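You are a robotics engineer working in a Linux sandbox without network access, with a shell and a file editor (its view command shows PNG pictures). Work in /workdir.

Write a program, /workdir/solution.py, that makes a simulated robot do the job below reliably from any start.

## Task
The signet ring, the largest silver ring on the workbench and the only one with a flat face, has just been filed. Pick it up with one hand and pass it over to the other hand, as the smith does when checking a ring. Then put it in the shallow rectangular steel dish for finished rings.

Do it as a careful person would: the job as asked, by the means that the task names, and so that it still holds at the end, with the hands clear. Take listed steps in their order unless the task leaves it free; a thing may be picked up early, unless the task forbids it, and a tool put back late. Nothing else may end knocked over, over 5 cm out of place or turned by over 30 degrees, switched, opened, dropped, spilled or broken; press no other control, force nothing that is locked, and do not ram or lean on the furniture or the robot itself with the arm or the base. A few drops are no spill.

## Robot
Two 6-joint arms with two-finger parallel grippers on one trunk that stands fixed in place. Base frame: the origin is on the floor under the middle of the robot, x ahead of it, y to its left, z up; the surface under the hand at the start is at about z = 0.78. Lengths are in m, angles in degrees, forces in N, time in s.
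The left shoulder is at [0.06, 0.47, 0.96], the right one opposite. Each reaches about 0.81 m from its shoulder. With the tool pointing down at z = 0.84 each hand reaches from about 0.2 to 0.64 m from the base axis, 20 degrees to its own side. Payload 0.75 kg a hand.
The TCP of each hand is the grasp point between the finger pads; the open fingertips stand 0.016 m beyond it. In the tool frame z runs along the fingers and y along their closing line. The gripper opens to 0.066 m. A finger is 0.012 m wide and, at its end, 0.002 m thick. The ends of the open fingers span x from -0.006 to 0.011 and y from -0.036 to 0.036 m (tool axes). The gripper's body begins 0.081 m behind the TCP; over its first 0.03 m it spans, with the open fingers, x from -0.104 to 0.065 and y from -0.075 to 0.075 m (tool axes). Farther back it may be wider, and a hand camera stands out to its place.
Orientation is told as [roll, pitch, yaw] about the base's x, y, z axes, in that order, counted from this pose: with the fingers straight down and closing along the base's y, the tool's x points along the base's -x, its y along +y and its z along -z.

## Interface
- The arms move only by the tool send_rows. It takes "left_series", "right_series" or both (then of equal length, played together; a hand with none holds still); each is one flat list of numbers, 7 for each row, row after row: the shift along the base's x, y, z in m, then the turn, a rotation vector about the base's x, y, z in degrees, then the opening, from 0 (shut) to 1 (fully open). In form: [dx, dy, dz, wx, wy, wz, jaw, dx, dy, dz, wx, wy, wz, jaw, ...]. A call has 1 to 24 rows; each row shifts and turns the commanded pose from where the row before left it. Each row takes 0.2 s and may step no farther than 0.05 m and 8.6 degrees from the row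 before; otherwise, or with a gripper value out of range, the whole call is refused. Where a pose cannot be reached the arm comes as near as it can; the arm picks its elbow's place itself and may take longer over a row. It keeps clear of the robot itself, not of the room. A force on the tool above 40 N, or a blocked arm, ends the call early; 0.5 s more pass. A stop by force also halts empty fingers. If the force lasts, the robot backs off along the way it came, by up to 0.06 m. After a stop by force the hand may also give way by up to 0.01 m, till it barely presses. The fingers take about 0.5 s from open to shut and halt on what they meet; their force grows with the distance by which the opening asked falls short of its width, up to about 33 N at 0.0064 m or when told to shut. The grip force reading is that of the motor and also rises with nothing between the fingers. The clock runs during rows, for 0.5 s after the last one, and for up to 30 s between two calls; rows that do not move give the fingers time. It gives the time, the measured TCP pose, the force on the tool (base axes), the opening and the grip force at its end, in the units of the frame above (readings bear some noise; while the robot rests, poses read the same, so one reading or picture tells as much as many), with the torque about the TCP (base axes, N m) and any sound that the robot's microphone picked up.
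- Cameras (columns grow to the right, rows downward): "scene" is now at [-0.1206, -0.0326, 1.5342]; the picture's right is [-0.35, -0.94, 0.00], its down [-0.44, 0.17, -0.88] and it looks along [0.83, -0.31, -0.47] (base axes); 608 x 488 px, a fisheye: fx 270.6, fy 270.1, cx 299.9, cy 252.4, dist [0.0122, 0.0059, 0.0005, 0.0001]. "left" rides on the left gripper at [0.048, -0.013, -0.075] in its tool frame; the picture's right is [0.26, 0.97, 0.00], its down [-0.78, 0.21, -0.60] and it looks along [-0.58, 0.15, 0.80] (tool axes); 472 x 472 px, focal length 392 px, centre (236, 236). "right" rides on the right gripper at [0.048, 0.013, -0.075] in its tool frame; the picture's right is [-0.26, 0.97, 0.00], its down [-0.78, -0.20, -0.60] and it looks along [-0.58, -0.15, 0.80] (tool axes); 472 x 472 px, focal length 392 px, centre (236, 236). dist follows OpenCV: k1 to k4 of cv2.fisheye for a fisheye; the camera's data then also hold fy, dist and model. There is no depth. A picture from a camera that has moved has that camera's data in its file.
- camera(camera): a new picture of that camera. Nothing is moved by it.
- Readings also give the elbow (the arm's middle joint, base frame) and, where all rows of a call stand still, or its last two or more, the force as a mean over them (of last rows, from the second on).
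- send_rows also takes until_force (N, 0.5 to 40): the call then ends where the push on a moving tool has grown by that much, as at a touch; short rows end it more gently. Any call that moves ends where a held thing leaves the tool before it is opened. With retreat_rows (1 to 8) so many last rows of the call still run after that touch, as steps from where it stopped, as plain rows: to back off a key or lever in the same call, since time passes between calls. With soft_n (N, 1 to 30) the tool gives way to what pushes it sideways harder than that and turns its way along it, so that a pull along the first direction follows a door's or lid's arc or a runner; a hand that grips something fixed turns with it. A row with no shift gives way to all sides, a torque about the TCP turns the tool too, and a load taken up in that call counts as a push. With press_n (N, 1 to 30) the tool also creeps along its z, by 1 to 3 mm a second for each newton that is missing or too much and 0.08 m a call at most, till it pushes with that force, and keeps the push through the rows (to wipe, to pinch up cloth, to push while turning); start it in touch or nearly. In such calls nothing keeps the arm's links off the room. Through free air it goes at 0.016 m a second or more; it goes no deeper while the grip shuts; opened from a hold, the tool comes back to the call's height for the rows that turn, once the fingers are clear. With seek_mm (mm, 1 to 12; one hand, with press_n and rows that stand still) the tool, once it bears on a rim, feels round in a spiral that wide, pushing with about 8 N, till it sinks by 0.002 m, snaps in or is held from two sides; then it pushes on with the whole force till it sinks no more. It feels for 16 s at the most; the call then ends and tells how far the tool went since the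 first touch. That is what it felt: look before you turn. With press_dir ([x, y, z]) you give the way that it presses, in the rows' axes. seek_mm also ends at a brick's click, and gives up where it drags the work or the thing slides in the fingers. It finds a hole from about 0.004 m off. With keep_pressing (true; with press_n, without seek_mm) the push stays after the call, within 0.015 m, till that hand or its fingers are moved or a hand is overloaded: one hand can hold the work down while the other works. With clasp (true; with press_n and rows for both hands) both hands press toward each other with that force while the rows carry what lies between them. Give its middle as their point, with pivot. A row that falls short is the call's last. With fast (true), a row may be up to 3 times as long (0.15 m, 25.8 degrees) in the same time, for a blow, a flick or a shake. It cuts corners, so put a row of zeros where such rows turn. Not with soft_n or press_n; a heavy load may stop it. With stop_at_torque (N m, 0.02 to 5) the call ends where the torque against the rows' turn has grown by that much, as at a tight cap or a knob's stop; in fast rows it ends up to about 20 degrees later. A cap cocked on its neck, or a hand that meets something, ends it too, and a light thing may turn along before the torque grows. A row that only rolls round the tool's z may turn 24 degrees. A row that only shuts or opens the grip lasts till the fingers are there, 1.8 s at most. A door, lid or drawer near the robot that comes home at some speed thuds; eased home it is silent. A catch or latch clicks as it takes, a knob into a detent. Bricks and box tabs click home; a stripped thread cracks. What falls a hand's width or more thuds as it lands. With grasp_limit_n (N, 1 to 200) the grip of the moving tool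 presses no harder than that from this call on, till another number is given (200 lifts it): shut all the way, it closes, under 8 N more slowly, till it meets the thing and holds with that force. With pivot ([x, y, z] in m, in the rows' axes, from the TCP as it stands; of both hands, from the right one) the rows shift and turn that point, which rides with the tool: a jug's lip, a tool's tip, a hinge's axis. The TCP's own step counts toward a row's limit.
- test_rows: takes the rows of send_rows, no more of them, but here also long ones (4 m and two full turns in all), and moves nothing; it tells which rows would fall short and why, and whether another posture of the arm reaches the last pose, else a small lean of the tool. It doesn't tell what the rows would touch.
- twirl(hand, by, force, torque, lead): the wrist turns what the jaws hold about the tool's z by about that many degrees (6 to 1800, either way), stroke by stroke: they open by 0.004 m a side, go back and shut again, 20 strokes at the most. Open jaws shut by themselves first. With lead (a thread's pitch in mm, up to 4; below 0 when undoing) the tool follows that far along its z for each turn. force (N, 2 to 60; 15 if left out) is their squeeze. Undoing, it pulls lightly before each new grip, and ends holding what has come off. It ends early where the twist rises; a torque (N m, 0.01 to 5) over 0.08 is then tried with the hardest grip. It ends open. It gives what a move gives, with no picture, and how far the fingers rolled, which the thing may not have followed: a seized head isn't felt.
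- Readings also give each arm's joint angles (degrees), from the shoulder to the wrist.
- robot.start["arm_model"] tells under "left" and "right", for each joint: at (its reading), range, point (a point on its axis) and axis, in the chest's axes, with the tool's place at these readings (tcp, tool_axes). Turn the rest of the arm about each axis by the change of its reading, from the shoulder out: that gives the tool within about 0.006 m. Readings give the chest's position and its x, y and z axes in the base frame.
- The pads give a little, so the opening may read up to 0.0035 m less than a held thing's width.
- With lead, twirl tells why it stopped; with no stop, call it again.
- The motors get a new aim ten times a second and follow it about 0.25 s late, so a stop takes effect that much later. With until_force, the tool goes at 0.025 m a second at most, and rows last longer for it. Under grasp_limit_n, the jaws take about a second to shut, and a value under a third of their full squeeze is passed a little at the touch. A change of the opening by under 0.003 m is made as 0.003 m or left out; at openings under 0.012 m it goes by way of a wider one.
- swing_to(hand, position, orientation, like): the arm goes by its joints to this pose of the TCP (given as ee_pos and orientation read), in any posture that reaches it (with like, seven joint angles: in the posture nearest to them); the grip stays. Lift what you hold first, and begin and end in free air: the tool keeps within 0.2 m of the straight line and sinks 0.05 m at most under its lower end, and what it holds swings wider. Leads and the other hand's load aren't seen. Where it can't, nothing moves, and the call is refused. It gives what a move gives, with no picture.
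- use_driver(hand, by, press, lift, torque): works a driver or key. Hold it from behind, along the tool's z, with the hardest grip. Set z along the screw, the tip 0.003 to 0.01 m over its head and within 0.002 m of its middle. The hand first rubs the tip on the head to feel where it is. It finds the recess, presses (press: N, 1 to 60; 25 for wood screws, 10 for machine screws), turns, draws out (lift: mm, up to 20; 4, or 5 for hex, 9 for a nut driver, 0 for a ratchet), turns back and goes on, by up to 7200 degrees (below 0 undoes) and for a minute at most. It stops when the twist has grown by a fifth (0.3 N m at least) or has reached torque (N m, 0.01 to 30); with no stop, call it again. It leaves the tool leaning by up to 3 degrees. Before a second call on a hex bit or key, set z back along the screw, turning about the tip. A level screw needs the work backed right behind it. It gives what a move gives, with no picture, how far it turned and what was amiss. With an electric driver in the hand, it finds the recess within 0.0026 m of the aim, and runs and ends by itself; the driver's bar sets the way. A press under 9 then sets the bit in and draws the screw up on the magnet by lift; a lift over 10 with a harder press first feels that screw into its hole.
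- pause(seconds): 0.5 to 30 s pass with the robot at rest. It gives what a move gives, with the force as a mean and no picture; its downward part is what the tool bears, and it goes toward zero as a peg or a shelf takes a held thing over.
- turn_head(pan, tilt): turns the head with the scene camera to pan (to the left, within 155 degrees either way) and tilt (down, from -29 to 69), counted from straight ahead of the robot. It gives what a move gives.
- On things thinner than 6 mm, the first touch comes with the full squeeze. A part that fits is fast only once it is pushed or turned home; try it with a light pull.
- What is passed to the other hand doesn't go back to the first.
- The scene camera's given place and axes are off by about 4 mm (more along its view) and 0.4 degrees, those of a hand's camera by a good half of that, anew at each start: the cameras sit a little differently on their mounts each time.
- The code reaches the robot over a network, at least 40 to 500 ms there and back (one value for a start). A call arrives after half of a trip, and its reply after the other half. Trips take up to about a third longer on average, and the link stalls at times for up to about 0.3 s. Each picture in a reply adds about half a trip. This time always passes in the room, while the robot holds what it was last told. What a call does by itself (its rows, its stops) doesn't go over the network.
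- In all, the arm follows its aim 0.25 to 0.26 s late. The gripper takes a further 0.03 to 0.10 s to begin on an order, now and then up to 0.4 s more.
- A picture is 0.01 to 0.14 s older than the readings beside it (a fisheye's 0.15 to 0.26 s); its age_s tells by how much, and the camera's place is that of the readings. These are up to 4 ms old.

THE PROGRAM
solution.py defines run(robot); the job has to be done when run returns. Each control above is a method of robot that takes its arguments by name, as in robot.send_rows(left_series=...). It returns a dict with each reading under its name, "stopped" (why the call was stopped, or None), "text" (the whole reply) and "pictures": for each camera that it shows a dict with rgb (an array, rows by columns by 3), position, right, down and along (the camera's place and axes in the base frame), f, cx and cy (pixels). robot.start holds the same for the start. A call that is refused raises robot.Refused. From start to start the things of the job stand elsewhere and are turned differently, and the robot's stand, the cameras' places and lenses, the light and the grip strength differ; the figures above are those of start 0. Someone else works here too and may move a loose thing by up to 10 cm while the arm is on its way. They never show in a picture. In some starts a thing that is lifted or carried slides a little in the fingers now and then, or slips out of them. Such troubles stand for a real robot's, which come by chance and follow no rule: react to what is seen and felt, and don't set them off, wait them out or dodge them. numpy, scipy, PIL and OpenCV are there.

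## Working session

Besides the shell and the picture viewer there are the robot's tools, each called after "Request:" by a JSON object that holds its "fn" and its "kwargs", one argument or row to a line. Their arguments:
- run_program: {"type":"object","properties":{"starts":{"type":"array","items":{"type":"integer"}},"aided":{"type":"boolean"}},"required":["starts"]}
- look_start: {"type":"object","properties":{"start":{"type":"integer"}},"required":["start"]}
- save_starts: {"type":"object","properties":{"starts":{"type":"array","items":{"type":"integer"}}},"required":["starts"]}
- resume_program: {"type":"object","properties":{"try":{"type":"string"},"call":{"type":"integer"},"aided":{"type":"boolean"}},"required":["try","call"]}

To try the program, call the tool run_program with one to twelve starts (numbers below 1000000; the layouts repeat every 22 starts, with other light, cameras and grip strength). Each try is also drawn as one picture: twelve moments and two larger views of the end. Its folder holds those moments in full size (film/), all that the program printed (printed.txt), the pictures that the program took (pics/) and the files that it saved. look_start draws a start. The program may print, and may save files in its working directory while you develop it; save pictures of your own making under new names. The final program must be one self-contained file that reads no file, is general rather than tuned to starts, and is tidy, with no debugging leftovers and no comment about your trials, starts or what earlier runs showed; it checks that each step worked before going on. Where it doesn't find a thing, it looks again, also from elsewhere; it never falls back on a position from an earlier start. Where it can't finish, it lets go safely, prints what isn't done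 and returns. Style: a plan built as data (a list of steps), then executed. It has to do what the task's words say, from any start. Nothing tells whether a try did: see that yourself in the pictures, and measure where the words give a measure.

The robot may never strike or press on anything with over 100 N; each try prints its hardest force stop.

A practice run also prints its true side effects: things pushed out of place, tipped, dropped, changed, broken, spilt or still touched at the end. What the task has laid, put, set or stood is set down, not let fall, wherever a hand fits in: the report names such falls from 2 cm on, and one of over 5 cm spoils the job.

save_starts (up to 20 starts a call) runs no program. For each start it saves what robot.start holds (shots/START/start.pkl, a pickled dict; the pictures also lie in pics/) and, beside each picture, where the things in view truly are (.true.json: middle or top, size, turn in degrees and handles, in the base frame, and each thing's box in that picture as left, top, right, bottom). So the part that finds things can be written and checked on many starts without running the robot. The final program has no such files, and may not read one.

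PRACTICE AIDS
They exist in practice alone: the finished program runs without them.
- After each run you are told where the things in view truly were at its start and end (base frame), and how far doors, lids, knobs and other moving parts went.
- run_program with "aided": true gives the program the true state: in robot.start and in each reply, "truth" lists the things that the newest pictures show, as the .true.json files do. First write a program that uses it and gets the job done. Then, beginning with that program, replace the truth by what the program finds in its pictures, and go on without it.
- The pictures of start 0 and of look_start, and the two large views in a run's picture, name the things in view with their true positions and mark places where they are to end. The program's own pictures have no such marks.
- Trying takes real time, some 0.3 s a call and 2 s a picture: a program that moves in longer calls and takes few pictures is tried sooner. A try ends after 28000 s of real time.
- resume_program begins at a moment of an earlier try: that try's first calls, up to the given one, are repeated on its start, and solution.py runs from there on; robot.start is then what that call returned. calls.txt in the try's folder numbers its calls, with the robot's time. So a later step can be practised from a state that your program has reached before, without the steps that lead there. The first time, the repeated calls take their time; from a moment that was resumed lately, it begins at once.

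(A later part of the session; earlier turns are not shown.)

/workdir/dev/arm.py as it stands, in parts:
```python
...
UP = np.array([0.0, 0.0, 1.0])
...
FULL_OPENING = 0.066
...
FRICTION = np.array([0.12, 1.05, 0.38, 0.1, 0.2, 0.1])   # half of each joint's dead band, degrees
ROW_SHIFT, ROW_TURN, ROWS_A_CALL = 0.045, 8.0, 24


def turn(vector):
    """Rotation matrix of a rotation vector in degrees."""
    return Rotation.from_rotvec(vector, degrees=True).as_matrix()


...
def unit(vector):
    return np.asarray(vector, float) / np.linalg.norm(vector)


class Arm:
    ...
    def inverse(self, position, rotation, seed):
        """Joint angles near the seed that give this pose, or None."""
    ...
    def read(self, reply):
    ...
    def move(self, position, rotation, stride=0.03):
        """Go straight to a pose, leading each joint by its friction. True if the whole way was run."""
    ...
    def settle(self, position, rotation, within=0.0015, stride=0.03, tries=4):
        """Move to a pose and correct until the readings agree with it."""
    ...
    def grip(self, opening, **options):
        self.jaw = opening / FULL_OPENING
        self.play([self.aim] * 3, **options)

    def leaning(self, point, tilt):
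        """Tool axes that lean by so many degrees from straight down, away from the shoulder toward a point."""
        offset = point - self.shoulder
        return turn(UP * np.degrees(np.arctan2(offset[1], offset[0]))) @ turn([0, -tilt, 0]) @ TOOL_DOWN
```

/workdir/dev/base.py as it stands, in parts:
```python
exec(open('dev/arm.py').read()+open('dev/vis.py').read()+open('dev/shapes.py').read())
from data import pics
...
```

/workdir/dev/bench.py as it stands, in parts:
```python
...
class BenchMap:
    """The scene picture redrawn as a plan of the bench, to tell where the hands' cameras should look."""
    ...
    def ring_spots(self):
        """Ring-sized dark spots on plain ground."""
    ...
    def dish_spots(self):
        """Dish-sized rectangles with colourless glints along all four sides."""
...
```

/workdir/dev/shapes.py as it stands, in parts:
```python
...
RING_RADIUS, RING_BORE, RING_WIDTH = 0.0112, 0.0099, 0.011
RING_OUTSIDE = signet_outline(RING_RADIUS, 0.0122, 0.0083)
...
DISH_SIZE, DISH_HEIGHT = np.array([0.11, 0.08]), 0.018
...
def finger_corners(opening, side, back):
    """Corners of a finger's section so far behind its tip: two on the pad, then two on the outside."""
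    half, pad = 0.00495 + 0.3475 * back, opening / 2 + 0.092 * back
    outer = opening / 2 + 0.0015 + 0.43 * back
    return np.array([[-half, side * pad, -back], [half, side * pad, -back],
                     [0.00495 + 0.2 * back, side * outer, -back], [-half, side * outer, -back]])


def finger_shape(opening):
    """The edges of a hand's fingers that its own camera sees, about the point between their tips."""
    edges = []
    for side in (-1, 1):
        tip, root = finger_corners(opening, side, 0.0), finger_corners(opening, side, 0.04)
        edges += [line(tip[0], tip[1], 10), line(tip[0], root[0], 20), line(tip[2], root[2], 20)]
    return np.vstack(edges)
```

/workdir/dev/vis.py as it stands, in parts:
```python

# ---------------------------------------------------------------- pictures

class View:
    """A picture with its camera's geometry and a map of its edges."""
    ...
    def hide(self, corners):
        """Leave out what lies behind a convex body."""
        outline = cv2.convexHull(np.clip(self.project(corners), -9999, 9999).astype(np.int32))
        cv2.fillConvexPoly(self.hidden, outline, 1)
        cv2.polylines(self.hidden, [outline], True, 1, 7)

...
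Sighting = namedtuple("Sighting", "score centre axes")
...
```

```bash
cd /workdir && sed -i '/self.dbg=/d' dev/bench.py && python - <<'EOF'
s=open('dev/arm.py').read()
s+='''
    def lean_for(self, point):
        """The steepest tool axes with which the arm reaches a point at ease, or None if it cannot."""
        found = None
        for tilt in range(LEAST_TILT, 51, 5):
            axes = self.leaning(point, tilt)
            joints = self.inverse(point, axes, self.joints)
            if joints is not None and joints[1] < self.limits[1, 1] - 4 and joints[2] > 22:
                found = axes
                if joints[2] > 36:
                    break
        return found
'''
s=s.replace("ROW_SHIFT, ROW_TURN, ROWS_A_CALL = 0.045, 8.0, 24\n","ROW_SHIFT, ROW_TURN, ROWS_A_CALL = 0.045, 8.0, 24\nLEAST_TILT = 25                          # degrees by which a hand leans outward at the bench\n")
open('dev/arm.py','w').write(s)
EOF
cat > dev/job.py <<'EOF'


# ---------------------------------------------------------------- the hands

BENCH = 0.78
OPENING = 0.044                          # with which a hand goes for the ring
RING_SCORE, DISH_SCORE, FINGER_SCORE = 0.3, 0.25, 0.25


class Hand(Arm):
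    """An arm with its gripper and camera."""

    def __init__(self, robot, side):
        super().__init__(robot, side)
        camera = View(robot.start["pictures"][side])
        self.lens, self.lens_axes = (camera.position - self.position) @ self.rotation, camera.axes @ self.rotation
        self.lens_error = np.zeros(3)
        self.outward = np.sign(self.shoulder[1])
        self.ring = None                 # the ring's pose in the tool frame while it is held

    def picture(self):
        view = View(self.robot.camera(camera=self.side)["pictures"][self.side])
        self.rotation = Rotation.from_matrix(view.axes.T @ self.lens_axes).as_matrix()
        self.position = view.position - self.rotation @ self.lens
        view.position += self.rotation @ self.lens_error
        return view

    def look(self):
        """A picture without the hand's own fingers."""
        view = self.picture()
        for side in (-1, 1):
            corners = np.vstack([finger_corners(self.width, side, back) for back in (0.0, 0.07)])
            view.hide(self.position + corners @ self.rotation.T)
        return view

    def calibrate(self):
        """Find how the camera sits on its mount from where it sees the fingertips."""
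        view, edges = self.picture(), finger_shape(self.width)
        tips = locate(view, lambda eye: edges, [self.position], [self.rotation], 0.01, spread(1, 0.025, 2), (0, 0, 0))
        if tips.score > FINGER_SCORE:
            self.lens_error += (self.position - tips.centre) @ self.rotation
        return tips.score > FINGER_SCORE

    def holds(self):
        if self.jaw > 0 or not 0.007 < self.width < 0.031:
            self.ring = None
        return self.ring is not None

    def shut_on(self, ring):
        self.grip(0.0)
        self.note(ring)
        self.ring.centre[1] = 0.0
        return self.holds()

    def note(self, ring):
        self.ring = Sighting(ring.score, (ring.centre - self.position) @ self.rotation, self.rotation.T @ ring.axes)

    def held(self):
        """The held ring's pose in the base frame."""
        return Sighting(self.ring.score, self.position + self.rotation @ self.ring.centre, self.rotation @ self.ring.axes)

    def check_hold(self):
        """See how the ring now sits between the fingers; False if it is gone."""
        if not self.holds():
            return False
        view = self.look()
        ring = follow_ring(view, self.held(), 0.006, yaws=(-20, -10, 0, 10, 20))
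        if ring:
            self.note(ring)
        return True

    def back_off(self, distance, rise=0.0):
        return self.move(self.position - distance * self.rotation[:, 2] + rise * UP, self.rotation)

    def park(self):
        """Go aside, out of the scene camera's view of the bench."""
        if self.position[2] < BENCH + 0.07:
            self.back_off(0.06, 0.03)
        place = np.array([0.40, 0.40 * self.outward, BENCH + 0.15])
        if not self.holds():
            self.jaw = OPENING / FULL_OPENING
        return np.linalg.norm(self.position - place) < 0.03 or self.move(place, self.leaning(place, LEAST_TILT), 0.04)

    def close_in(self, axes, thing, goal, follow, way):
        """Steer by the camera toward the goal that a thing sets; gives the thing as last seen, or None.

        The way lists offsets from the goal in the tool frame, each with the error that is allowed there.
        """
        for offset, allowed in way:
            stride = max(0.006, np.linalg.norm(offset) / 4)
            for _ in range(4):
                if not self.settle(goal(thing) + axes @ offset, axes, allowed / 2, stride, tries=3):
                    return None
                thing = follow(self.look(), thing)
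                if thing is None:
                    return None
                error = np.linalg.norm(goal(thing) + axes @ offset - self.position)
                if error < allowed:
                    break
            if error > 2 * allowed:
                return None
        return thing


# ---------------------------------------------------------------- finding things with a hand camera

def spread(middle, step, count):
    return middle + step * np.arange(-count, count + 1)


def turned(axes, yaws):
    return [axes @ turn(UP * yaw) for yaw in yaws]


def follow_ring(view, ring, slack=0.012, yaws=(-8, 0, 8)):
    """The ring close to where it was, or None."""
    fit = locate(view, ring_shape, [ring.centre], turned(ring.axes, yaws), slack, spread(1, 0.03, 2))
    return fit if fit.score > RING_SCORE else None


def follow_dish(view, dish):
    fit = locate(view, dish_shape, [dish.centre], turned(dish.axes, (-3, 0, 3)), 0.015, spread(1, 0.025, 3), (1, 1, 1.5), 2.5)
    return fit if fit.score > DISH_SCORE else None


def on_bench(thing, height):
    """Whether a sighting fits something that lies level at this height over the bench."""
    return thing is not None and abs(thing.centre[2] - BENCH - height) < 0.025 and abs(thing.axes[2, 2]) > 0.97


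def seek_ring(view, spot):
    """The ring on the bench round a spot, or None."""
    guesses = [spot + [x, y, 0] for x in spread(0, 0.04, 1) for y in spread(0, 0.04, 1)]
    ring = locate(view, ring_shape, guesses, turned(np.eye(3), range(0, 360, 20)), 0.024, spread(1, 0.08, 1))
    ring = follow_ring(view, ring, 0.004) if ring.score > 0 else None
    return ring if on_bench(ring, RING_WIDTH / 2) else None


def seek_dish(view, spot):
    dish = locate(view, dish_shape, [spot], turned(np.eye(3), range(0, 180, 6)), 0.04, spread(1, 0.05, 2), (1, 1, 1.5), 3.0)
    dish = follow_dish(view, dish) if dish.score > 0 else None
    return dish if on_bench(dish, DISH_HEIGHT) else None


def seek_held_ring(view, ring):
    """The ring in the other hand, whose readings may be some centimetres off."""
    guesses = [ring.centre + [x, y, 0] @ view.axes for x in spread(0, 0.03, 1) for y in spread(0, 0.03, 1)]
    ring = locate(view, ring_shape, guesses, turned(ring.axes, spread(0, 12, 2)), 0.018, spread(1, 0.05, 3), (4, 4, 5))
    return follow_ring(view, ring, 0.004) if ring.score > 0 else None


# ---------------------------------------------------------------- the job

RING_LOOKOUT, DISH_LOOKOUT = np.array([0.025, 0, -0.11]), np.array([0.02, 0, -0.13])
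PICK_WAY = [([0.005, 0, -0.055], 0.006), ([0, 0, -0.022], 0.004), ([0, 0, 0], 0.003)]
TAKE_WAY = [([0.005, 0, -0.05], 0.006), ([0, 0, -0.025], 0.003), ([0, 0, 0], 0.0025)]
PLACE_WAY = [([0, 0, -0.07], 0.01), ([-0.008, 0, -0.03], 0.006)]
MEETING = np.array([0.47, 0.0, BENCH + 0.14])


class Job:
    """The steps of the job; each tells whether it worked."""

    def __init__(self, robot):
        self.robot = robot
        self.hands = [Hand(robot, "left"), Hand(robot, "right")]
        self.giver, self.taker = self.hands
        self.dish = None

    def get_ready(self):
        self.robot.turn_head(pan=0, tilt=45)
        return all([hand.park() and hand.calibrate() for hand in self.hands])

    def survey(self, height):
        for hand in self.hands:
            hand.park()
        return BenchMap(View(self.robot.camera(camera="scene")["pictures"]["scene"]), BENCH + height)

    def hover(self, hand, spot, lookout):
        """Hold a hand's camera over a spot; False if that is out of reach."""
        axes = hand.lean_for(spot)
        return axes is not None and hand.settle(spot + axes @ lookout, axes, 0.008, 0.04, tries=2)

    def nearer(self, spot):
        return min(self.hands, key=lambda hand: np.linalg.norm(spot - hand.shoulder))

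    def find_dish(self):
        for spot in self.survey(DISH_HEIGHT).dish_spots()[:4]:
            hand = self.nearer(spot)
            if self.hover(hand, spot, DISH_LOOKOUT):
                self.dish = seek_dish(hand.look(), spot)
                if self.dish:
                    self.taker, self.giver = hand, self.hands[1 - self.hands.index(hand)]
                    return True
                hand.park()
        return False

    def find_ring(self, hand):
        for spot in self.survey(RING_WIDTH / 2).ring_spots()[:5]:
            if self.hover(hand, spot, RING_LOOKOUT):
                ring = seek_ring(hand.look(), spot)
                if ring:
                    return ring
        return None

    def fetch(self, hand):
        """Have the ring in this hand, picking it up from the bench unless it is there already."""
        if hand.holds():
            return True
        ring = self.find_ring(hand)
        axes = hand.lean_for(ring.centre) if ring else None
        if axes is None:
            return False
        beyond = 0.004 * axes[:, 2] * [1, 1, 0] - 0.001 * UP
        ring = hand.close_in(axes, ring, lambda seen: seen.centre + beyond, follow_ring, PICK_WAY)
        if ring is None:
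            return False
        if not hand.shut_on(ring):
            hand.grip(OPENING)
            return False
        hand.back_off(0.02, 0.03)
        return hand.check_hold()

    def hold_out(self):
        """Turn the ring's underside toward the other hand, the fingers above and below it."""
        giver = self.giver
        bore = giver.ring.axes[:, 2]
        bend = np.clip(np.degrees(np.arctan(bore[0] / bore[2])), 15, 50)
        along = turn(UP * giver.outward * bend / 2) @ [0, -giver.outward, 0]
        closing = giver.outward * UP
        axes = np.column_stack([np.cross(closing, along), closing, along])
        return giver.settle(MEETING, axes, 0.005, tries=2) and giver.check_hold()

    def take(self):
        """Close the other hand on the ring, its fingers crosswise between those of the first."""
        giver, taker = self.giver, self.taker
        if not giver.holds():
            return False
        ring = giver.held()
        bore = unit(ring.axes[:, 2] * [1, 1, 0]) * np.sign(ring.axes[1, 2]) * giver.outward
        closing = np.cross(bore, UP)
        axes = turn(-closing * LEAST_TILT) @ np.column_stack([UP, closing, bore])
        taker.jaw = OPENING / FULL_OPENING
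        if not taker.settle(ring.centre + axes @ [0.015, 0, -0.095], axes, 0.006, tries=2):
            return False
        ring = seek_held_ring(taker.look(), ring)
        ring = ring and taker.close_in(axes, ring, lambda seen: seen.centre + 0.003 * axes[:, 2], follow_ring, TAKE_WAY)
        if ring and taker.shut_on(ring) and taker.width > 0.019:
            return True
        taker.grip(OPENING)
        taker.back_off(0.09)
        return False

    def let_go(self):
        self.giver.grip(OPENING)
        self.giver.back_off(0.08)
        self.taker.grip(0.0)
        return self.taker.check_hold() and self.giver.park()

    def set_in_dish(self):
        taker = self.taker
        if not self.hover(taker, self.dish.centre, DISH_LOOKOUT) or not taker.check_hold():
            return False
        dish = seek_dish(taker.look(), self.dish.centre)
        if dish is None:
            return False
        axes = taker.lean_for(dish.centre - DISH_HEIGHT * UP)

        def goal(seen):
            centre, tilt = axes @ taker.ring.centre, axes @ taker.ring.axes
            lowest = centre[2] + (RING_OUTSIDE[:, :3] @ tilt[2]).min() - abs(tilt[2, 2]) * RING_WIDTH / 2
            return seen.centre - centre * [1, 1, 0] - (DISH_HEIGHT - 0.001 + lowest) * UP

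        dish = taker.close_in(axes, dish, goal, follow_dish, PLACE_WAY)
        if dish is None or not taker.check_hold():
            return False
        self.dish = dish
        if not taker.settle(goal(dish), axes, 0.002, 0.006, tries=2) or not taker.holds():
            return False
        follow_dish(taker.look(), dish)
        taker.grip(taker.width + 0.012)
        return taker.back_off(0.04, 0.03)

    def see_in_dish(self):
        taker = self.taker
        taker.jaw = OPENING / FULL_OPENING
        self.hover(taker, self.dish.centre, RING_LOOKOUT)
        view = taker.look()
        dish = follow_dish(view, self.dish)
        ring = dish and seek_ring(view, dish.centre - 0.011 * UP)
        return bool(ring) and np.all(np.abs((ring.centre - dish.centre) @ dish.axes)[:2] < DISH_SIZE / 2 - 0.01)

    def withdraw(self):
        return all([hand.park() for hand in self.hands])


Step = namedtuple("Step", "name action back_to")
PLAN = [
    Step("get ready", Job.get_ready, "get ready"),
    Step("find the dish", Job.find_dish, "find the dish"),
    Step("pick up the ring", lambda job: job.fetch(job.giver), "pick up the ring"),
    Step("hold the ring out", Job.hold_out, "pick up the ring"),
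    Step("take it with the other hand", Job.take, "pick up the ring"),
    Step("let go with the first hand", Job.let_go, "pick up the ring"),
    Step("have it in the second hand", lambda job: job.fetch(job.taker), "have it in the second hand"),
    Step("set it in the dish", Job.set_in_dish, "have it in the second hand"),
    Step("see it lie in the dish", Job.see_in_dish, "have it in the second hand"),
    Step("withdraw", Job.withdraw, "withdraw"),
]
FAILURES_ALLOWED = 3


def run(robot):
    job, names = Job(robot), [step.name for step in PLAN]
    index, failures = 0, 0
    while index < len(PLAN):
        step = PLAN[index]
        if step.action(job):
            index += 1
            continue
        failures += 1
        if failures > FAILURES_ALLOWED:
            print("Not done:", ", ".join(names[index:]))
            return
        print(f"Could not {step.name}; going back to '{step.back_to}'.")
        index = names.index(step.back_to)
    print("The ring has been passed over and lies in the dish.")
EOF
cat > dev/logger.py <<'EOF'


# ---- development wrapper ----
import pickle as _pickle, sys as _sys
class _Log:
    def __init__(s,robot):
        s._r=robot; s.start=robot.start; s.Refused=robot.Refused; s.log=[('start',{},robot.start)]; s.tag=''; s.fits=[]; s.txt=[]; s.known={}
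    def __getattr__(s,name):
        f=getattr(s._r,name)
        def g(**k):
            rep=f(**k); s.log.append((name+':'+s.tag,k,rep))
            for t in rep.get('truth',[]): s.known[t['name']]=t
            if rep.get('stopped') or 'out of reach' in rep.get('text','') or 'short' in rep.get('text',''): s.say('   !! '+str(rep.get('stopped'))+' | '+rep['text'][:300].replace('\n',' '))
            return rep
        return g
    def say(s,t): s.txt.append(f'{len(s.log)-1:3d} {t}')
_run=run
def run(robot):
    global locate
    np.set_printoptions(precision=1,suppress=True,linewidth=200)
    r=_Log(robot); loc=locate
    def locate(view,shape,guesses,*a,**k):
        f=loc(view,shape,guesses,*a,**k); who=_sys._getframe(1).f_code.co_name
        r.fits.append((len(r.log)-1,r.tag,who,shape.__name__,view.position.copy(),np.packbits(view.hidden>0),tuple(f),guesses,a[0]))
        t=r.known.get({'ring_shape':'polished signet ring','dish_shape':'steel dish'}.get(shape.__name__))
        r.say(f'   {who} {f.score:.2f} at {f.centre*1e3} moved {(f.centre-np.mean(guesses,0))*1e3} axis {f.axes[:,2]*57.3}'+(f" true {t['centre']} tilt {t['tilt']}" if t else ''))
        return f
    def wrap(cls,name,fmt):
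        f=getattr(cls,name)
        def g(self,*a,**k):
            o=f(self,*a,**k); r.say(fmt(self,a,o)); return o
        setattr(cls,name,g)
    wrap(Arm,'move',lambda s,a,o:f'   move {s.side[0]} to {np.array(a[0])*1e3} err {(s.position-a[0])*1e3} {"" if o else "FAIL"} w {s.width*1e3:.1f}')
    wrap(Arm,'grip',lambda s,a,o:f'   grip {s.side[0]} {a[0]:.3f} -> {s.width*1e3:.1f}')
    wrap(Hand,'note',lambda s,a,o:f'   in {s.side[0]} hand {s.ring.centre*1e3} axis {s.ring.axes[:,2]*57.3}')
    def tagged(st):
        def g(job):
            r.tag=st.name; r.say('== '+st.name); o=st.action(job)
            if not o: r.say('== FAILED '+st.name)
            return o
        return st._replace(action=g)
    keep=PLAN[:]; PLAN[:]=[tagged(s) for s in PLAN]
    try: _run(r)
    finally:
        PLAN[:]=keep; locate=loc
        _pickle.dump(r.log,open('log.pkl','wb')); _pickle.dump(r.fits,open('fits.pkl','wb')); open('o.txt','w').write('\n'.join(r.txt)+'\n')
EOF
cat > build.sh <<'EOF'
#!/bin/bash
# build.sh [final]
cd /workdir
cat dev/arm.py dev/vis.py dev/shapes.py dev/bench.py dev/job.py > dev/core.py
if [ "$1" = final ]; then cp dev/core.py solution.py; else cat dev/core.py dev/logger.py > solution.py; fi
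python -c "import ast;ast.parse(open('solution.py').read())" && wc -l solution.py
EOF
chmod +x build.sh && ./build.sh && python - <<'EOF'
exec(open('/workdir/dev/core.py').read())
import pickle
class F: pass
rb=F();rb.start=pickle.load(open('/workdir/shots/0/start.pkl','rb'))
np.set_printoptions(precision=2,suppress=True)
# compare with the frames used earlier
th=30;b=th/2
a=turn(UP*-b)@[0,1,0];f=np.cross(a,UP);t=np.radians(th)
z=np.sin(t)*f-np.cos(t)*a; x=-np.cos(t)*f-np.sin(t)*a
print(np.column_stack([x,np.cross(z,x),z]));print(turn(-f*25)@np.column_stack([UP,np.cross(a,UP),a]))
along=turn(UP*th/2)@[0,-1,0];print(np.column_stack([np.cross(UP,along),UP,along]))
for s in range(0,40,3):
    rb.start=pickle.load(open(f'/workdir/shots/{s}/start.pkl','rb'));rb.camera=lambda camera:rb.start
    o=''
    for side in('left','right'):
        h=Hand(rb,side);view, edges = h.picture(), finger_shape(h.width)
        tips = locate(view, lambda eye: edges, [h.position], [h.rotation], 0.01, spread(1, 0.025, 2), (0, 0, 0));o+=f'{tips.score:.2f} {(h.position-tips.centre)@h.rotation*1e3} '
    print(s,o)
EOF
```

```text
836 solution.py
[[-0.97  0.    0.26]
 [-0.26  0.   -0.97]
 [-0.   -1.    0.  ]]
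[[ 0.11  0.97  0.23]
 [ 0.41 -0.26  0.88]
 [ 0.91  0.   -0.42]]
[[ 0.97  0.    0.26]
 [ 0.26  0.   -0.97]
 [-0.    1.    0.  ]]
0 0.78 [ 2.4  -2.72 -2.2 ] 0.73 [-3.49  1.19  0.44] 
3 0.84 [-2.39  2.43  0.26] 0.78 [-2.6   0.38  1.88] 
6 0.87 [-0.66 -0.9  -1.89] 0.77 [ 0.08 -0.42 -2.16] 
9 0.80 [-0.4  -1.38 -0.22] 0.87 [ 0.89  0.39 -1.44] 
12 0.63 [ 1.29  0.66 -2.17] 0.76 [-1.56  1.42 -2.78] 
15 0.79 [ 0.97 -0.55  0.89] 0.73 [-0.94 -2.49  3.14] 
18 0.65 [0.15 2.34 0.28] 0.83 [ 2.96 -0.17 -4.04] 
21 0.87 [2.66 1.69 1.08] 0.82 [ 3.18  0.61 -4.26] 
24 0.76 [-0.11  1.27  3.18] 0.77 [ 0.66 -0.62 -1.09] 
27 0.74 [-1.92  0.6   2.94] 0.90 [ 0.17  0.54 -0.3 ] 
30 0.87 [ 2.39 -1.71 -0.61] 0.75 [-0.11  2.01 -1.79] 
33 0.79 [ 0.11 -1.45  4.03] 0.77 [ 2.36 -0.98  1.24] 
36 0.84 [ 1.29 -1.59 -2.93] 0.78 [ 0.39  1.2  -0.78] 
39 0.80 [-0.39 -1.14 -1.17] 0.77 [-1.95 -1.7   1.44] 
```

```bash
cd /workdir && sed -i 's/        closing = giver.outward \* UP/        closing = -giver.outward * UP/; s/FINGER_SCORE = 0.3, 0.25, 0.25/FINGER_SCORE = 0.3, 0.25, 0.45/' dev/job.py && ./build.sh
```

```text
836 solution.py
```

Request:
{"fn": "run_program", "kwargs": {
  "starts": [1,6],
  "aided": true
}}

```text
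start 1: the program ran to its end; ended at 148 s after 107 calls; force stops 1, the hardest at 40 N; side effects: none; picture: runs/010_start1/film.png
truly, at the start (base frame, m): polished signet ring middle [0.641, 0.146, 0.786], turned -83.0 degrees; steel dish middle [0.592, -0.061, 0.789], turned -76.0 degrees; polishing mop middle [0.73, -0.333, 0.888], turned to -0.0 degrees (shut 0.0, open 360.0); pink plastic bowl middle [0.745, -0.035, 0.8], turned 90.0 degrees; borax cake middle [0.745, -0.035, 0.794], turned 90.0 degrees
truly, at the end (base frame, m): polished signet ring middle [0.593, -0.061, 0.79], turned 163.0 degrees; steel dish middle [0.592, -0.061, 0.789], turned -76.0 degrees; polishing mop middle [0.73, -0.333, 0.888], turned to -0.0 degrees (shut 0.0, open 360.0); bench polisher middle [0.73, -0.47, 0.859], turned 90.0 degrees; scale middle [0.725, 0.51, 0.789], turned 90.0 degrees; bench polisher cord middle [0.657, -0.624, 0.796]
truly, parts that move: polishing mop turns from 0 (shut) to 360 (open) degrees: -0 at the start, -0 to -0 on the way, -0 at the end; round-nose pliers handle turns from 0 (shut) to 28 (open) degrees: 0 at the start, 0 to 0 on the way, 0 at the end; flat-nose pliers handle turns from 0 (shut) to 28 (open) degrees: 0 at the start, 0 to 0 on the way, 0 at the end; tweezers arm turns from 0 (shut) to 4 (open) degrees: 0 at the start, 0 to 0 on the way, 0 at the end
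Could not pick up the ring; going back to 'pick up the ring'.
Could not hold the ring out; going back to 'pick up the ring'.
The ring has been passed over and lies in the dish.

start 6: the program ran to its end; ended at 103 s after 65 calls; force stops 0; side effects: none; picture: runs/010_start6/film.png
truly, at the start (base frame, m): polished signet ring middle [0.506, 0.174, 0.786], turned -56.0 degrees; steel dish middle [0.598, -0.243, 0.789], turned 157.0 degrees
truly, at the end (base frame, m): polished signet ring middle [0.596, -0.24, 0.79], turned 131.0 degrees; steel dish middle [0.593, -0.239, 0.789], turned 158.0 degrees; white rinse bowl middle [0.625, 0.505, 0.805], turned 90.0 degrees; polishing mop middle [0.73, -0.483, 0.888], turned to -0.0 degrees (shut 0.0, open 360.0); scale middle [0.725, 0.36, 0.789], turned 90.0 degrees; bench polisher middle [0.73, -0.62, 0.859], turned 90.0 degrees; bath lid middle [0.781, 0.59, 0.908], turned to -0.0 degrees (shut 0.0, open 105.0); fine emery stick middle [0.796, -0.4, 0.783], turned 91.0 degrees; pink plastic bowl middle [0.745, -0.185, 0.8], turned 90.0 degrees; borax cake middle [0.745, -0.185, 0.794], turned 90.0 degrees; ultrasonic bath middle [0.78, 0.59, 0.842], turned 90.0 degrees
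truly, parts that move: bath lid turns from 0 (shut) to 105 (open) degrees: -0 at the start, -0 to -0 on the way, -0 at the end; scale tare button slides from 0 (shut) to 2 (open) mm: -0 at the start, -0 to -0 on the way, -0 at the end; polishing mop turns from 0 (shut) to 360 (open) degrees: -0 at the start, -0 to -0 on the way, -0 at the end; round-nose pliers handle turns from 0 (shut) to 28 (open) degrees: 0 at the start, 0 to 0 on the way, 0 at the end; flat-nose pliers handle turns from 0 (shut) to 28 (open) degrees: 0 at the start, 0 to 0 on the way, 0 at the end
The ring has been passed over and lies in the dish.
```

```bash
cd /workdir && cut -c1-190 runs/010_start1/o.txt | sed 's/  */ /g' | head -150
```

```text
 0 == get ready
 2 move l to [400. 400. 930.] err [-0.6 -0.2 2.6] w 43.9
 3 calibrate 0.76 at [400.9 401.6 932.2] moved [ 1.6 1.9 -0.7] axis [ 23.6 -5.5 -51.9]
 4 move r to [ 400. -400. 930.] err [-0.1 2. 6.1] w 43.9
 5 calibrate 0.98 at [ 403.3 -396.3 933.8] moved [ 3.8 2. -2.7] axis [ 23.7 5.8 -51.9]
 5 == find the dish
 7 move r to [ 537. -107.3 900.6] err [ -0.2 -0.8 -17. ] w 43.9
 8 move r to [ 537. -107.3 900.6] err [-1.8 -0.6 -3.7] w 43.9
 9 seek_dish 0.99 at [592.7 -58.7 795.7] moved [-9.8 -1.2 -2.3] axis [-1.3 1. 57.3] true [0.592, -0.061, 0.789] tilt 0
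 9 follow_dish 0.99 at [592.7 -58.7 795.7] moved [-0. 0. -0.] axis [-1.2 1. 57.3] true [0.592, -0.061, 0.789] tilt 0
 9 == pick up the ring
 10 move r to [ 400. -400. 930.] err [-0.2 1.8 12. ] w 43.9
 12 move l to [594.2 180.4 874.6] err [ -5.5 2.4 -16.2] w 43.9
 13 move l to [594.2 180.4 874.6] err [ 0.6 -1.3 1.4] w 43.9
 14 seek_ring 0.63 at [636. 148.7 789. ] moved [-19. 1.2 3.5] axis [ 1.5 1.7 57.3] true [0.641, 0.146, 0.786] tilt 1
 14 follow_ring 0.64 at [636.1 148.8 789.1] moved [0.1 0.1 0. ] axis [ 1.2 1. 57.3] true [0.641, 0.146, 0.786] tilt 1
 15 move l to [613.3 161.5 835.8] err [-0.1 1.8 -0.7] w 43.9
 16 follow_ring 0.62 at [639.6 148.7 785.8] moved [ 3.5 -0.1 -3.3] axis [ 0.6 2.8 57.2] true [0.641, 0.146, 0.786] tilt 1
 17 move l to [632.9 152.4 804.7] err [-1. -0. -2.2] w 43.9
 18 move l to [632.9 152.4 804.7] err [ 0.1 -0.5 -1. ] w 43.9
 19 follow_ring 0.04 at [643.9 137.8 789.5] moved [ 4.3 -10.9 3.7] axis [-4.1 6.5 56.8] true [0.661, 0.086, 0.786] tilt 1
 19 == FAILED pick up the ring
 19 == pick up the ring
 20 move l to [610.5 164.1 888. ] err [ 4.2 0.4 -3.7] w 43.9
 21 move l to [400. 400. 930.] err [ 1.3 -0.2 11.5] w 43.9
 23 move l to [596.5 135.5 845.6] err [ -7. -0.5 -16.1] w 43.9
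 24 move l to [596.5 135.5 845.6] err [-0.5 -1. -4. ] w 43.9
 25 seek_ring 0.52 at [664. 95.7 784.6] moved [-13.5 10.7 -0.9] axis [ 3.3 0.8 57.2] true [0.661, 0.086, 0.786] tilt 1
 25 follow_ring 0.51 at [664.5 95.5 784.3] moved [ 0.5 -0.2 -0.3] axis [ 3.1 0.9 57.2] true [0.661, 0.086, 0.786] tilt 1
 26 move l to [636.2 113.1 825.5] err [1. 3.5 7.2] w 43.9
 27 move l to [636.2 113.1 825.5] err [-0.5 0.2 0.8] w 43.9
 28 follow_ring 0.40 at [663.8 90.9 782.1] moved [-0.7 -4.6 -2.2] axis [ 7. -2.5 56.8] true [0.661, 0.086, 0.786] tilt 1
 29 move l to [655.1 96.3 799.2] err [-1.5 0.6 -1. ] w 43.9
 30 follow_ring 0.52 at [658.2 92.2 787.1] moved [-5.6 1.3 4.9] axis [ 4.6 2.7 57.1] true [0.661, 0.086, 0.786] tilt 1
 31 move l to [649.5 97.6 804.1] err [ 0.3 0.9 -7. ] w 43.9
 32 move l to [649.5 97.6 804.1] err [ 0.5 0.3 -0.3] w 43.9
 33 follow_ring 0.51 at [658.8 92.5 786.6] moved [ 0.6 0.3 -0.5] axis [ 5.4 2.7 57. ] true [0.661, 0.086, 0.786] tilt 1
 34 move l to [660.8 91.3 785.6] err [-0.1 -1.4 5.7] w 43.9
 35 move l to [660.8 91.3 785.6] err [-0.5 -1.5 0.9] w 43.9
 36 move l to [660.8 91.3 785.6] err [-1.1 -1.3 -0.4] w 43.9
 37 follow_ring 0.49 at [658.3 92.3 786.6] moved [-0.5 -0.1 0. ] axis [ 4.7 1.8 57.1] true [0.661, 0.086, 0.786] tilt 1
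 38 grip l 0.000 -> 25.0
 38 in l hand [ 1.6 1.3 -3.5] axis [-35.6 3.7 -44.8]
 39 !! stopped in row 4 (left hand): the force on the tool passed its limit at 40 N (the readings are from after the stop); the commanded pose is now the measured one | t: 51.6 left_ee_po
 39 move l to [650.7 95.6 830.9] err [ 4.4 -2.1 -29. ] FAIL w 25.9
 40 follow_ring 0.26 at [654.1 100. 796.4] moved [ 2. 5.2 -7.7] axis [10.9 1.3 56.2] true [0.655, 0.096, 0.786] tilt 1
 40 == hold the ring out
 41 move l to [470. 0. 920.] err [-1.4 -4.1 -3.6] w 0.0
 42 move l to [470. 0. 920.] err [-1.3 -1. -1.3] w 0.0
 42 == FAILED hold the ring out
 42 == pick up the ring
 43 move l to [400. 400. 930.] err [ 7.5 2.1 14.4] w 44.5
 45 move l to [579.6 137.5 861.3] err [ -8.2 -6.4 -11. ] w 44.5
 46 move l to [579.6 137.5 861.3] err [-2. -0.3 -4.6] w 44.5
 47 seek_ring 0.54 at [650.8 101.5 785.4] moved [ 0.8 9. -0.1] axis [ 2.4 2.7 57.2] true [0.652, 0.094, 0.786] tilt 0
 47 follow_ring 0.54 at [650.8 101.5 785.4] moved [ 0. 0. -0.] axis [ 3.2 3.4 57.1] true [0.652, 0.094, 0.786] tilt 0
 48 move l to [622.5 119.2 826.6] err [2.6 0.1 3.8] w 44.5
 49 move l to [622.5 119.2 826.6] err [-0.3 0.3 -1.6] w 44.5
 50 follow_ring 0.46 at [650.3 101.4 786.8] moved [-0.6 -0.2 1.4] axis [ 0.2 1.5 57.3] true [0.652, 0.094, 0.786] tilt 0
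 51 move l to [641.5 106.8 803.9] err [-1.5 -0.3 -1.1] w 44.5
 52 follow_ring 0.51 at [648.5 101.6 787.3] moved [-1.8 0.3 0.4] axis [ 3.7 2. 57.1] true [0.652, 0.094, 0.786] tilt 0
 53 move l to [650.4 100.4 786.3] err [-0.7 -0.5 0.7] w 44.5
 54 follow_ring 0.58 at [651.8 100.7 785.8] moved [ 3.3 -0.9 -1.5] axis [ 2.4 1.3 57.2] true [0.652, 0.094, 0.786] tilt 0
 55 move l to [653.8 99.5 784.8] err [-1.3 -0.9 -0.4] w 44.5
 56 move l to [653.8 99.5 784.8] err [0. 0.3 0.2] w 44.5
 57 follow_ring 0.57 at [651.7 100.6 785.8] moved [-0.2 -0.1 0. ] axis [ 2.4 1.8 57.2] true [0.652, 0.094, 0.786] tilt 0
 58 grip l 0.000 -> 24.7
 58 in l hand [ 1.4 -0.7 -1.7] axis [-33.6 2.8 -46.3]
 59 move l to [644.1 106.2 831.6] err [-0.7 1.6 -7.9] w 24.7
 60 follow_ring 0.33 at [643.1 109.4 824.2] moved [ 1.6 0.8 -0.8] axis [ 0.6 0.3 57.3] true [0.642, 0.104, 0.824] tilt 0
 60 in l hand [ 1.1 1.5 -0.5] axis [-32.6 0.6 -47.1]
 60 == hold the ring out
 61 move l to [470. 0. 920.] err [-1.9 -7.3 13.2] w 24.7
 62 move l to [470. 0. 920.] err [-1.3 -1. -1.9] w 24.7
 63 follow_ring 0.59 at [468. -0.9 916.6] moved [ 0.4 -0.4 0.1] axis [16.7 54.7 -3.1] true [0.454, -0.01, 0.909] tilt 91
 63 in l hand [ 0.8 1.4 -0. ] axis [-32.2 2.5 -47.3]
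 63 == take it with the other hand
 65 move r to [444.7 -77.2 970.3] err [ 1. -3.2 -21.6] w 43.9
 66 move r to [444.7 -77.2 970.3] err [0.9 0.6 1.2] w 43.9
 67 seek_held_ring 0.77 at [446.8 -6.4 907.4] moved [-21.1 -5.6 -9.1] axis [17.9 54.4 -2.1] true [0.454, -0.008, 0.91] tilt 91
 67 follow_ring 0.78 at [446.8 -6.6 907.6] moved [-0. -0.1 0.1] axis [18.1 54.3 -2.2] true [0.454, -0.008, 0.91] tilt 91
 68 move r to [435. -45.3 932. ] err [ 1.2 -0.9 1.7] w 43.9
 69 follow_ring 0.78 at [445.9 -4.7 909.2] moved [-1. 1.8 1.7] axis [19.1 54. -2.6] true [0.454, -0.008, 0.91] tilt 91
 70 move r to [440. -23.8 918.5] err [-0.2 -0.3 -0.5] w 43.9
 71 follow_ring 0.66 at [446. -4.4 909.9] moved [0.2 0.4 0.7] axis [18.8 54.1 -2.6] true [0.454, -0.008, 0.91] tilt 91
 72 move r to [440.2 -23.4 919.2] err [-0.8 0.7 -0.4] w 43.9
 73 follow_ring 0.68 at [446. -4.9 911. ] moved [-0. -0.5 1.1] axis [18.2 54.3 -1.9] true [0.454, -0.008, 0.911] tilt 91
 74 move r to [440.2 -24. 920.3] err [-0.3 0.3 -0.6] w 43.9
 75 follow_ring 0.69 at [446. -5. 911.1] moved [-0. -0.1 0.1] axis [18.2 54.3 -1.9] true [0.454, -0.008, 0.911] tilt 91
 76 move r to [446.8 -2.4 909.8] err [ 2.2 -0.7 -2.5] w 43.9
 77 move r to [446.8 -2.4 909.8] err [-0.5 -0.2 -1.3] w 43.9
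 78 move r to [446.8 -2.4 909.8] err [-0.4 -0. -0.7] w 43.9
 79 follow_ring 0.63 at [446.8 -4.1 911.2] moved [0.9 0.9 0.1] axis [18.3 54.3 -2.3] true [0.454, -0.008, 0.912] tilt 91
 80 move r to [447.6 -1.5 910. ] err [-1.4 -0.1 -0.2] w 43.9
 81 move r to [447.6 -1.5 910. ] err [-0.6 1.2 2.6] w 43.9
 82 move r to [447.6 -1.5 910. ] err [1. 0.2 1.6] w 43.9
 83 follow_ring 0.64 at [447. -4.1 911.9] moved [ 0.2 -0. 0.6] axis [18.5 54.2 -2.5] true [0.454, -0.008, 0.912] tilt 91
 84 grip r 0.000 -> 25.4
 84 in r hand [-0.1 -2.2 -2.9] axis [22.1 1.8 52.8]
 84 == let go with the first hand
 85 grip l 0.044 -> 43.6
 86 move l to [445.6 77.3 921.5] err [-1.8 2.7 -0.7] w 43.6
 87 grip r 0.000 -> 25.4
 88 follow_ring 0.50 at [445.8 -4.1 912.4] moved [-1.7 0.6 1.5] axis [17.9 54.4 -1.9] true [0.453, -0.008, 0.912] tilt 91
 88 in r hand [ 1.3 -1.7 -3.5] axis [22.8 1.1 52.6]
 89 move l to [400. 400. 930.] err [ 8. -0.5 13. ] w 43.6
 89 == have it in the second hand
 89 == set it in the dish
 91 move r to [ 534.8 -103.3 905.1] err [ -6.3 -3.6 -12. ] w 25.4
 92 move r to [ 534.8 -103.3 905.1] err [-0.8 0.6 -1.4] w 25.4
 93 follow_ring 0.61 at [ 534.2 -104.8 905.9] moved [ 1.2 0.8 -0.9] axis [ 1. 2. -57.3] true [0.534, -0.106, 0.905] tilt 177
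 93 in r hand [ 0.4 -1.8 -2.1] axis [22.2 1. 52.8]
 94 seek_dish 0.85 at [592.9 -59.6 796.1] moved [ 0.3 -0.9 0.4] axis [-1.1 1.4 57.3] true [0.592, -0.061, 0.789] tilt 0
 94 follow_dish 0.85 at [593. -59.5 796.2] moved [0. 0. 0.] axis [-1.3 1.4 57.3] true [0.592, -0.061, 0.789] tilt 0
 95 move r to [569.4 -75.4 846.8] err [-0.8 0.7 4.2] w 25.4
 96 follow_dish 0.76 at [592.5 -59.4 796.5] moved [-0.5 0.2 0.4] axis [-1.3 1. 57.3] true [0.592, -0.061, 0.789] tilt 0
 97 move r to [588. -60.4 814.3] err [ 0.8 0.7 -0.8] w 25.4
 98 follow_dish 0.39 at [591. -60.4 798.1] moved [-1.5 -1.1 1.6] axis [-1.1 1.3 57.3] true [0.592, -0.061, 0.789] tilt 0
 99 follow_ring 0.58 at [588.9 -62.1 815.9] moved [-0.4 -0.2 0.4] axis [ 0.8 2.3 -57.2] true [0.59, -0.063, 0.815] tilt 177
 99 in r hand [ 0.7 -1.8 -2.7] axis [22.4 1.4 52.7]
100 move r to [591.3 -58. 784.9] err [0.9 0.4 3.6] w 25.4
101 move r to [591.3 -58. 784.9] err [1.6 0.8 3.6] w 25.4
102 follow_dish 0.33 at [591.2 -58.5 797.2] moved [ 0.2 1.9 -0.9] axis [-1.2 1.3 57.3] true [0.592, -0.061, 0.789] tilt 0
103 grip r 0.037 -> 37.3
104 move r to [578.5 -68.2 852.9] err [ -2.5 -2.7 -12.9] w 37.3
104 == see it lie in the dish
105 move r to [ 536.2 -102.7 887.2] err [ 0.7 -0.1 5.2] w 44.3
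106 follow_dish 0.95 at [592.9 -59.2 795.7] moved [ 1.9 1.2 -2.4] axis [-1.2 1. 57.3] true [0.592, -0.061, 0.789] tilt 0
106 seek_ring 0.80 at [595.1 -59.5 787.8] moved [ 2.2 -0.3 3.2] axis [-1.7 -0.6 57.3] true [0.593, -0.061, 0.79] tilt 179
106 follow_ring 0.80 at [595.1 -59.5 787.9] moved [0. 0. 0.] axis [-1.8 -0.7 57.3] true [0.593, -0.061, 0.79] tilt 179
106 == withdraw
107 move r to [ 400. -400. 930.] err [-2.7 4.2 8.1] w 44.3
```

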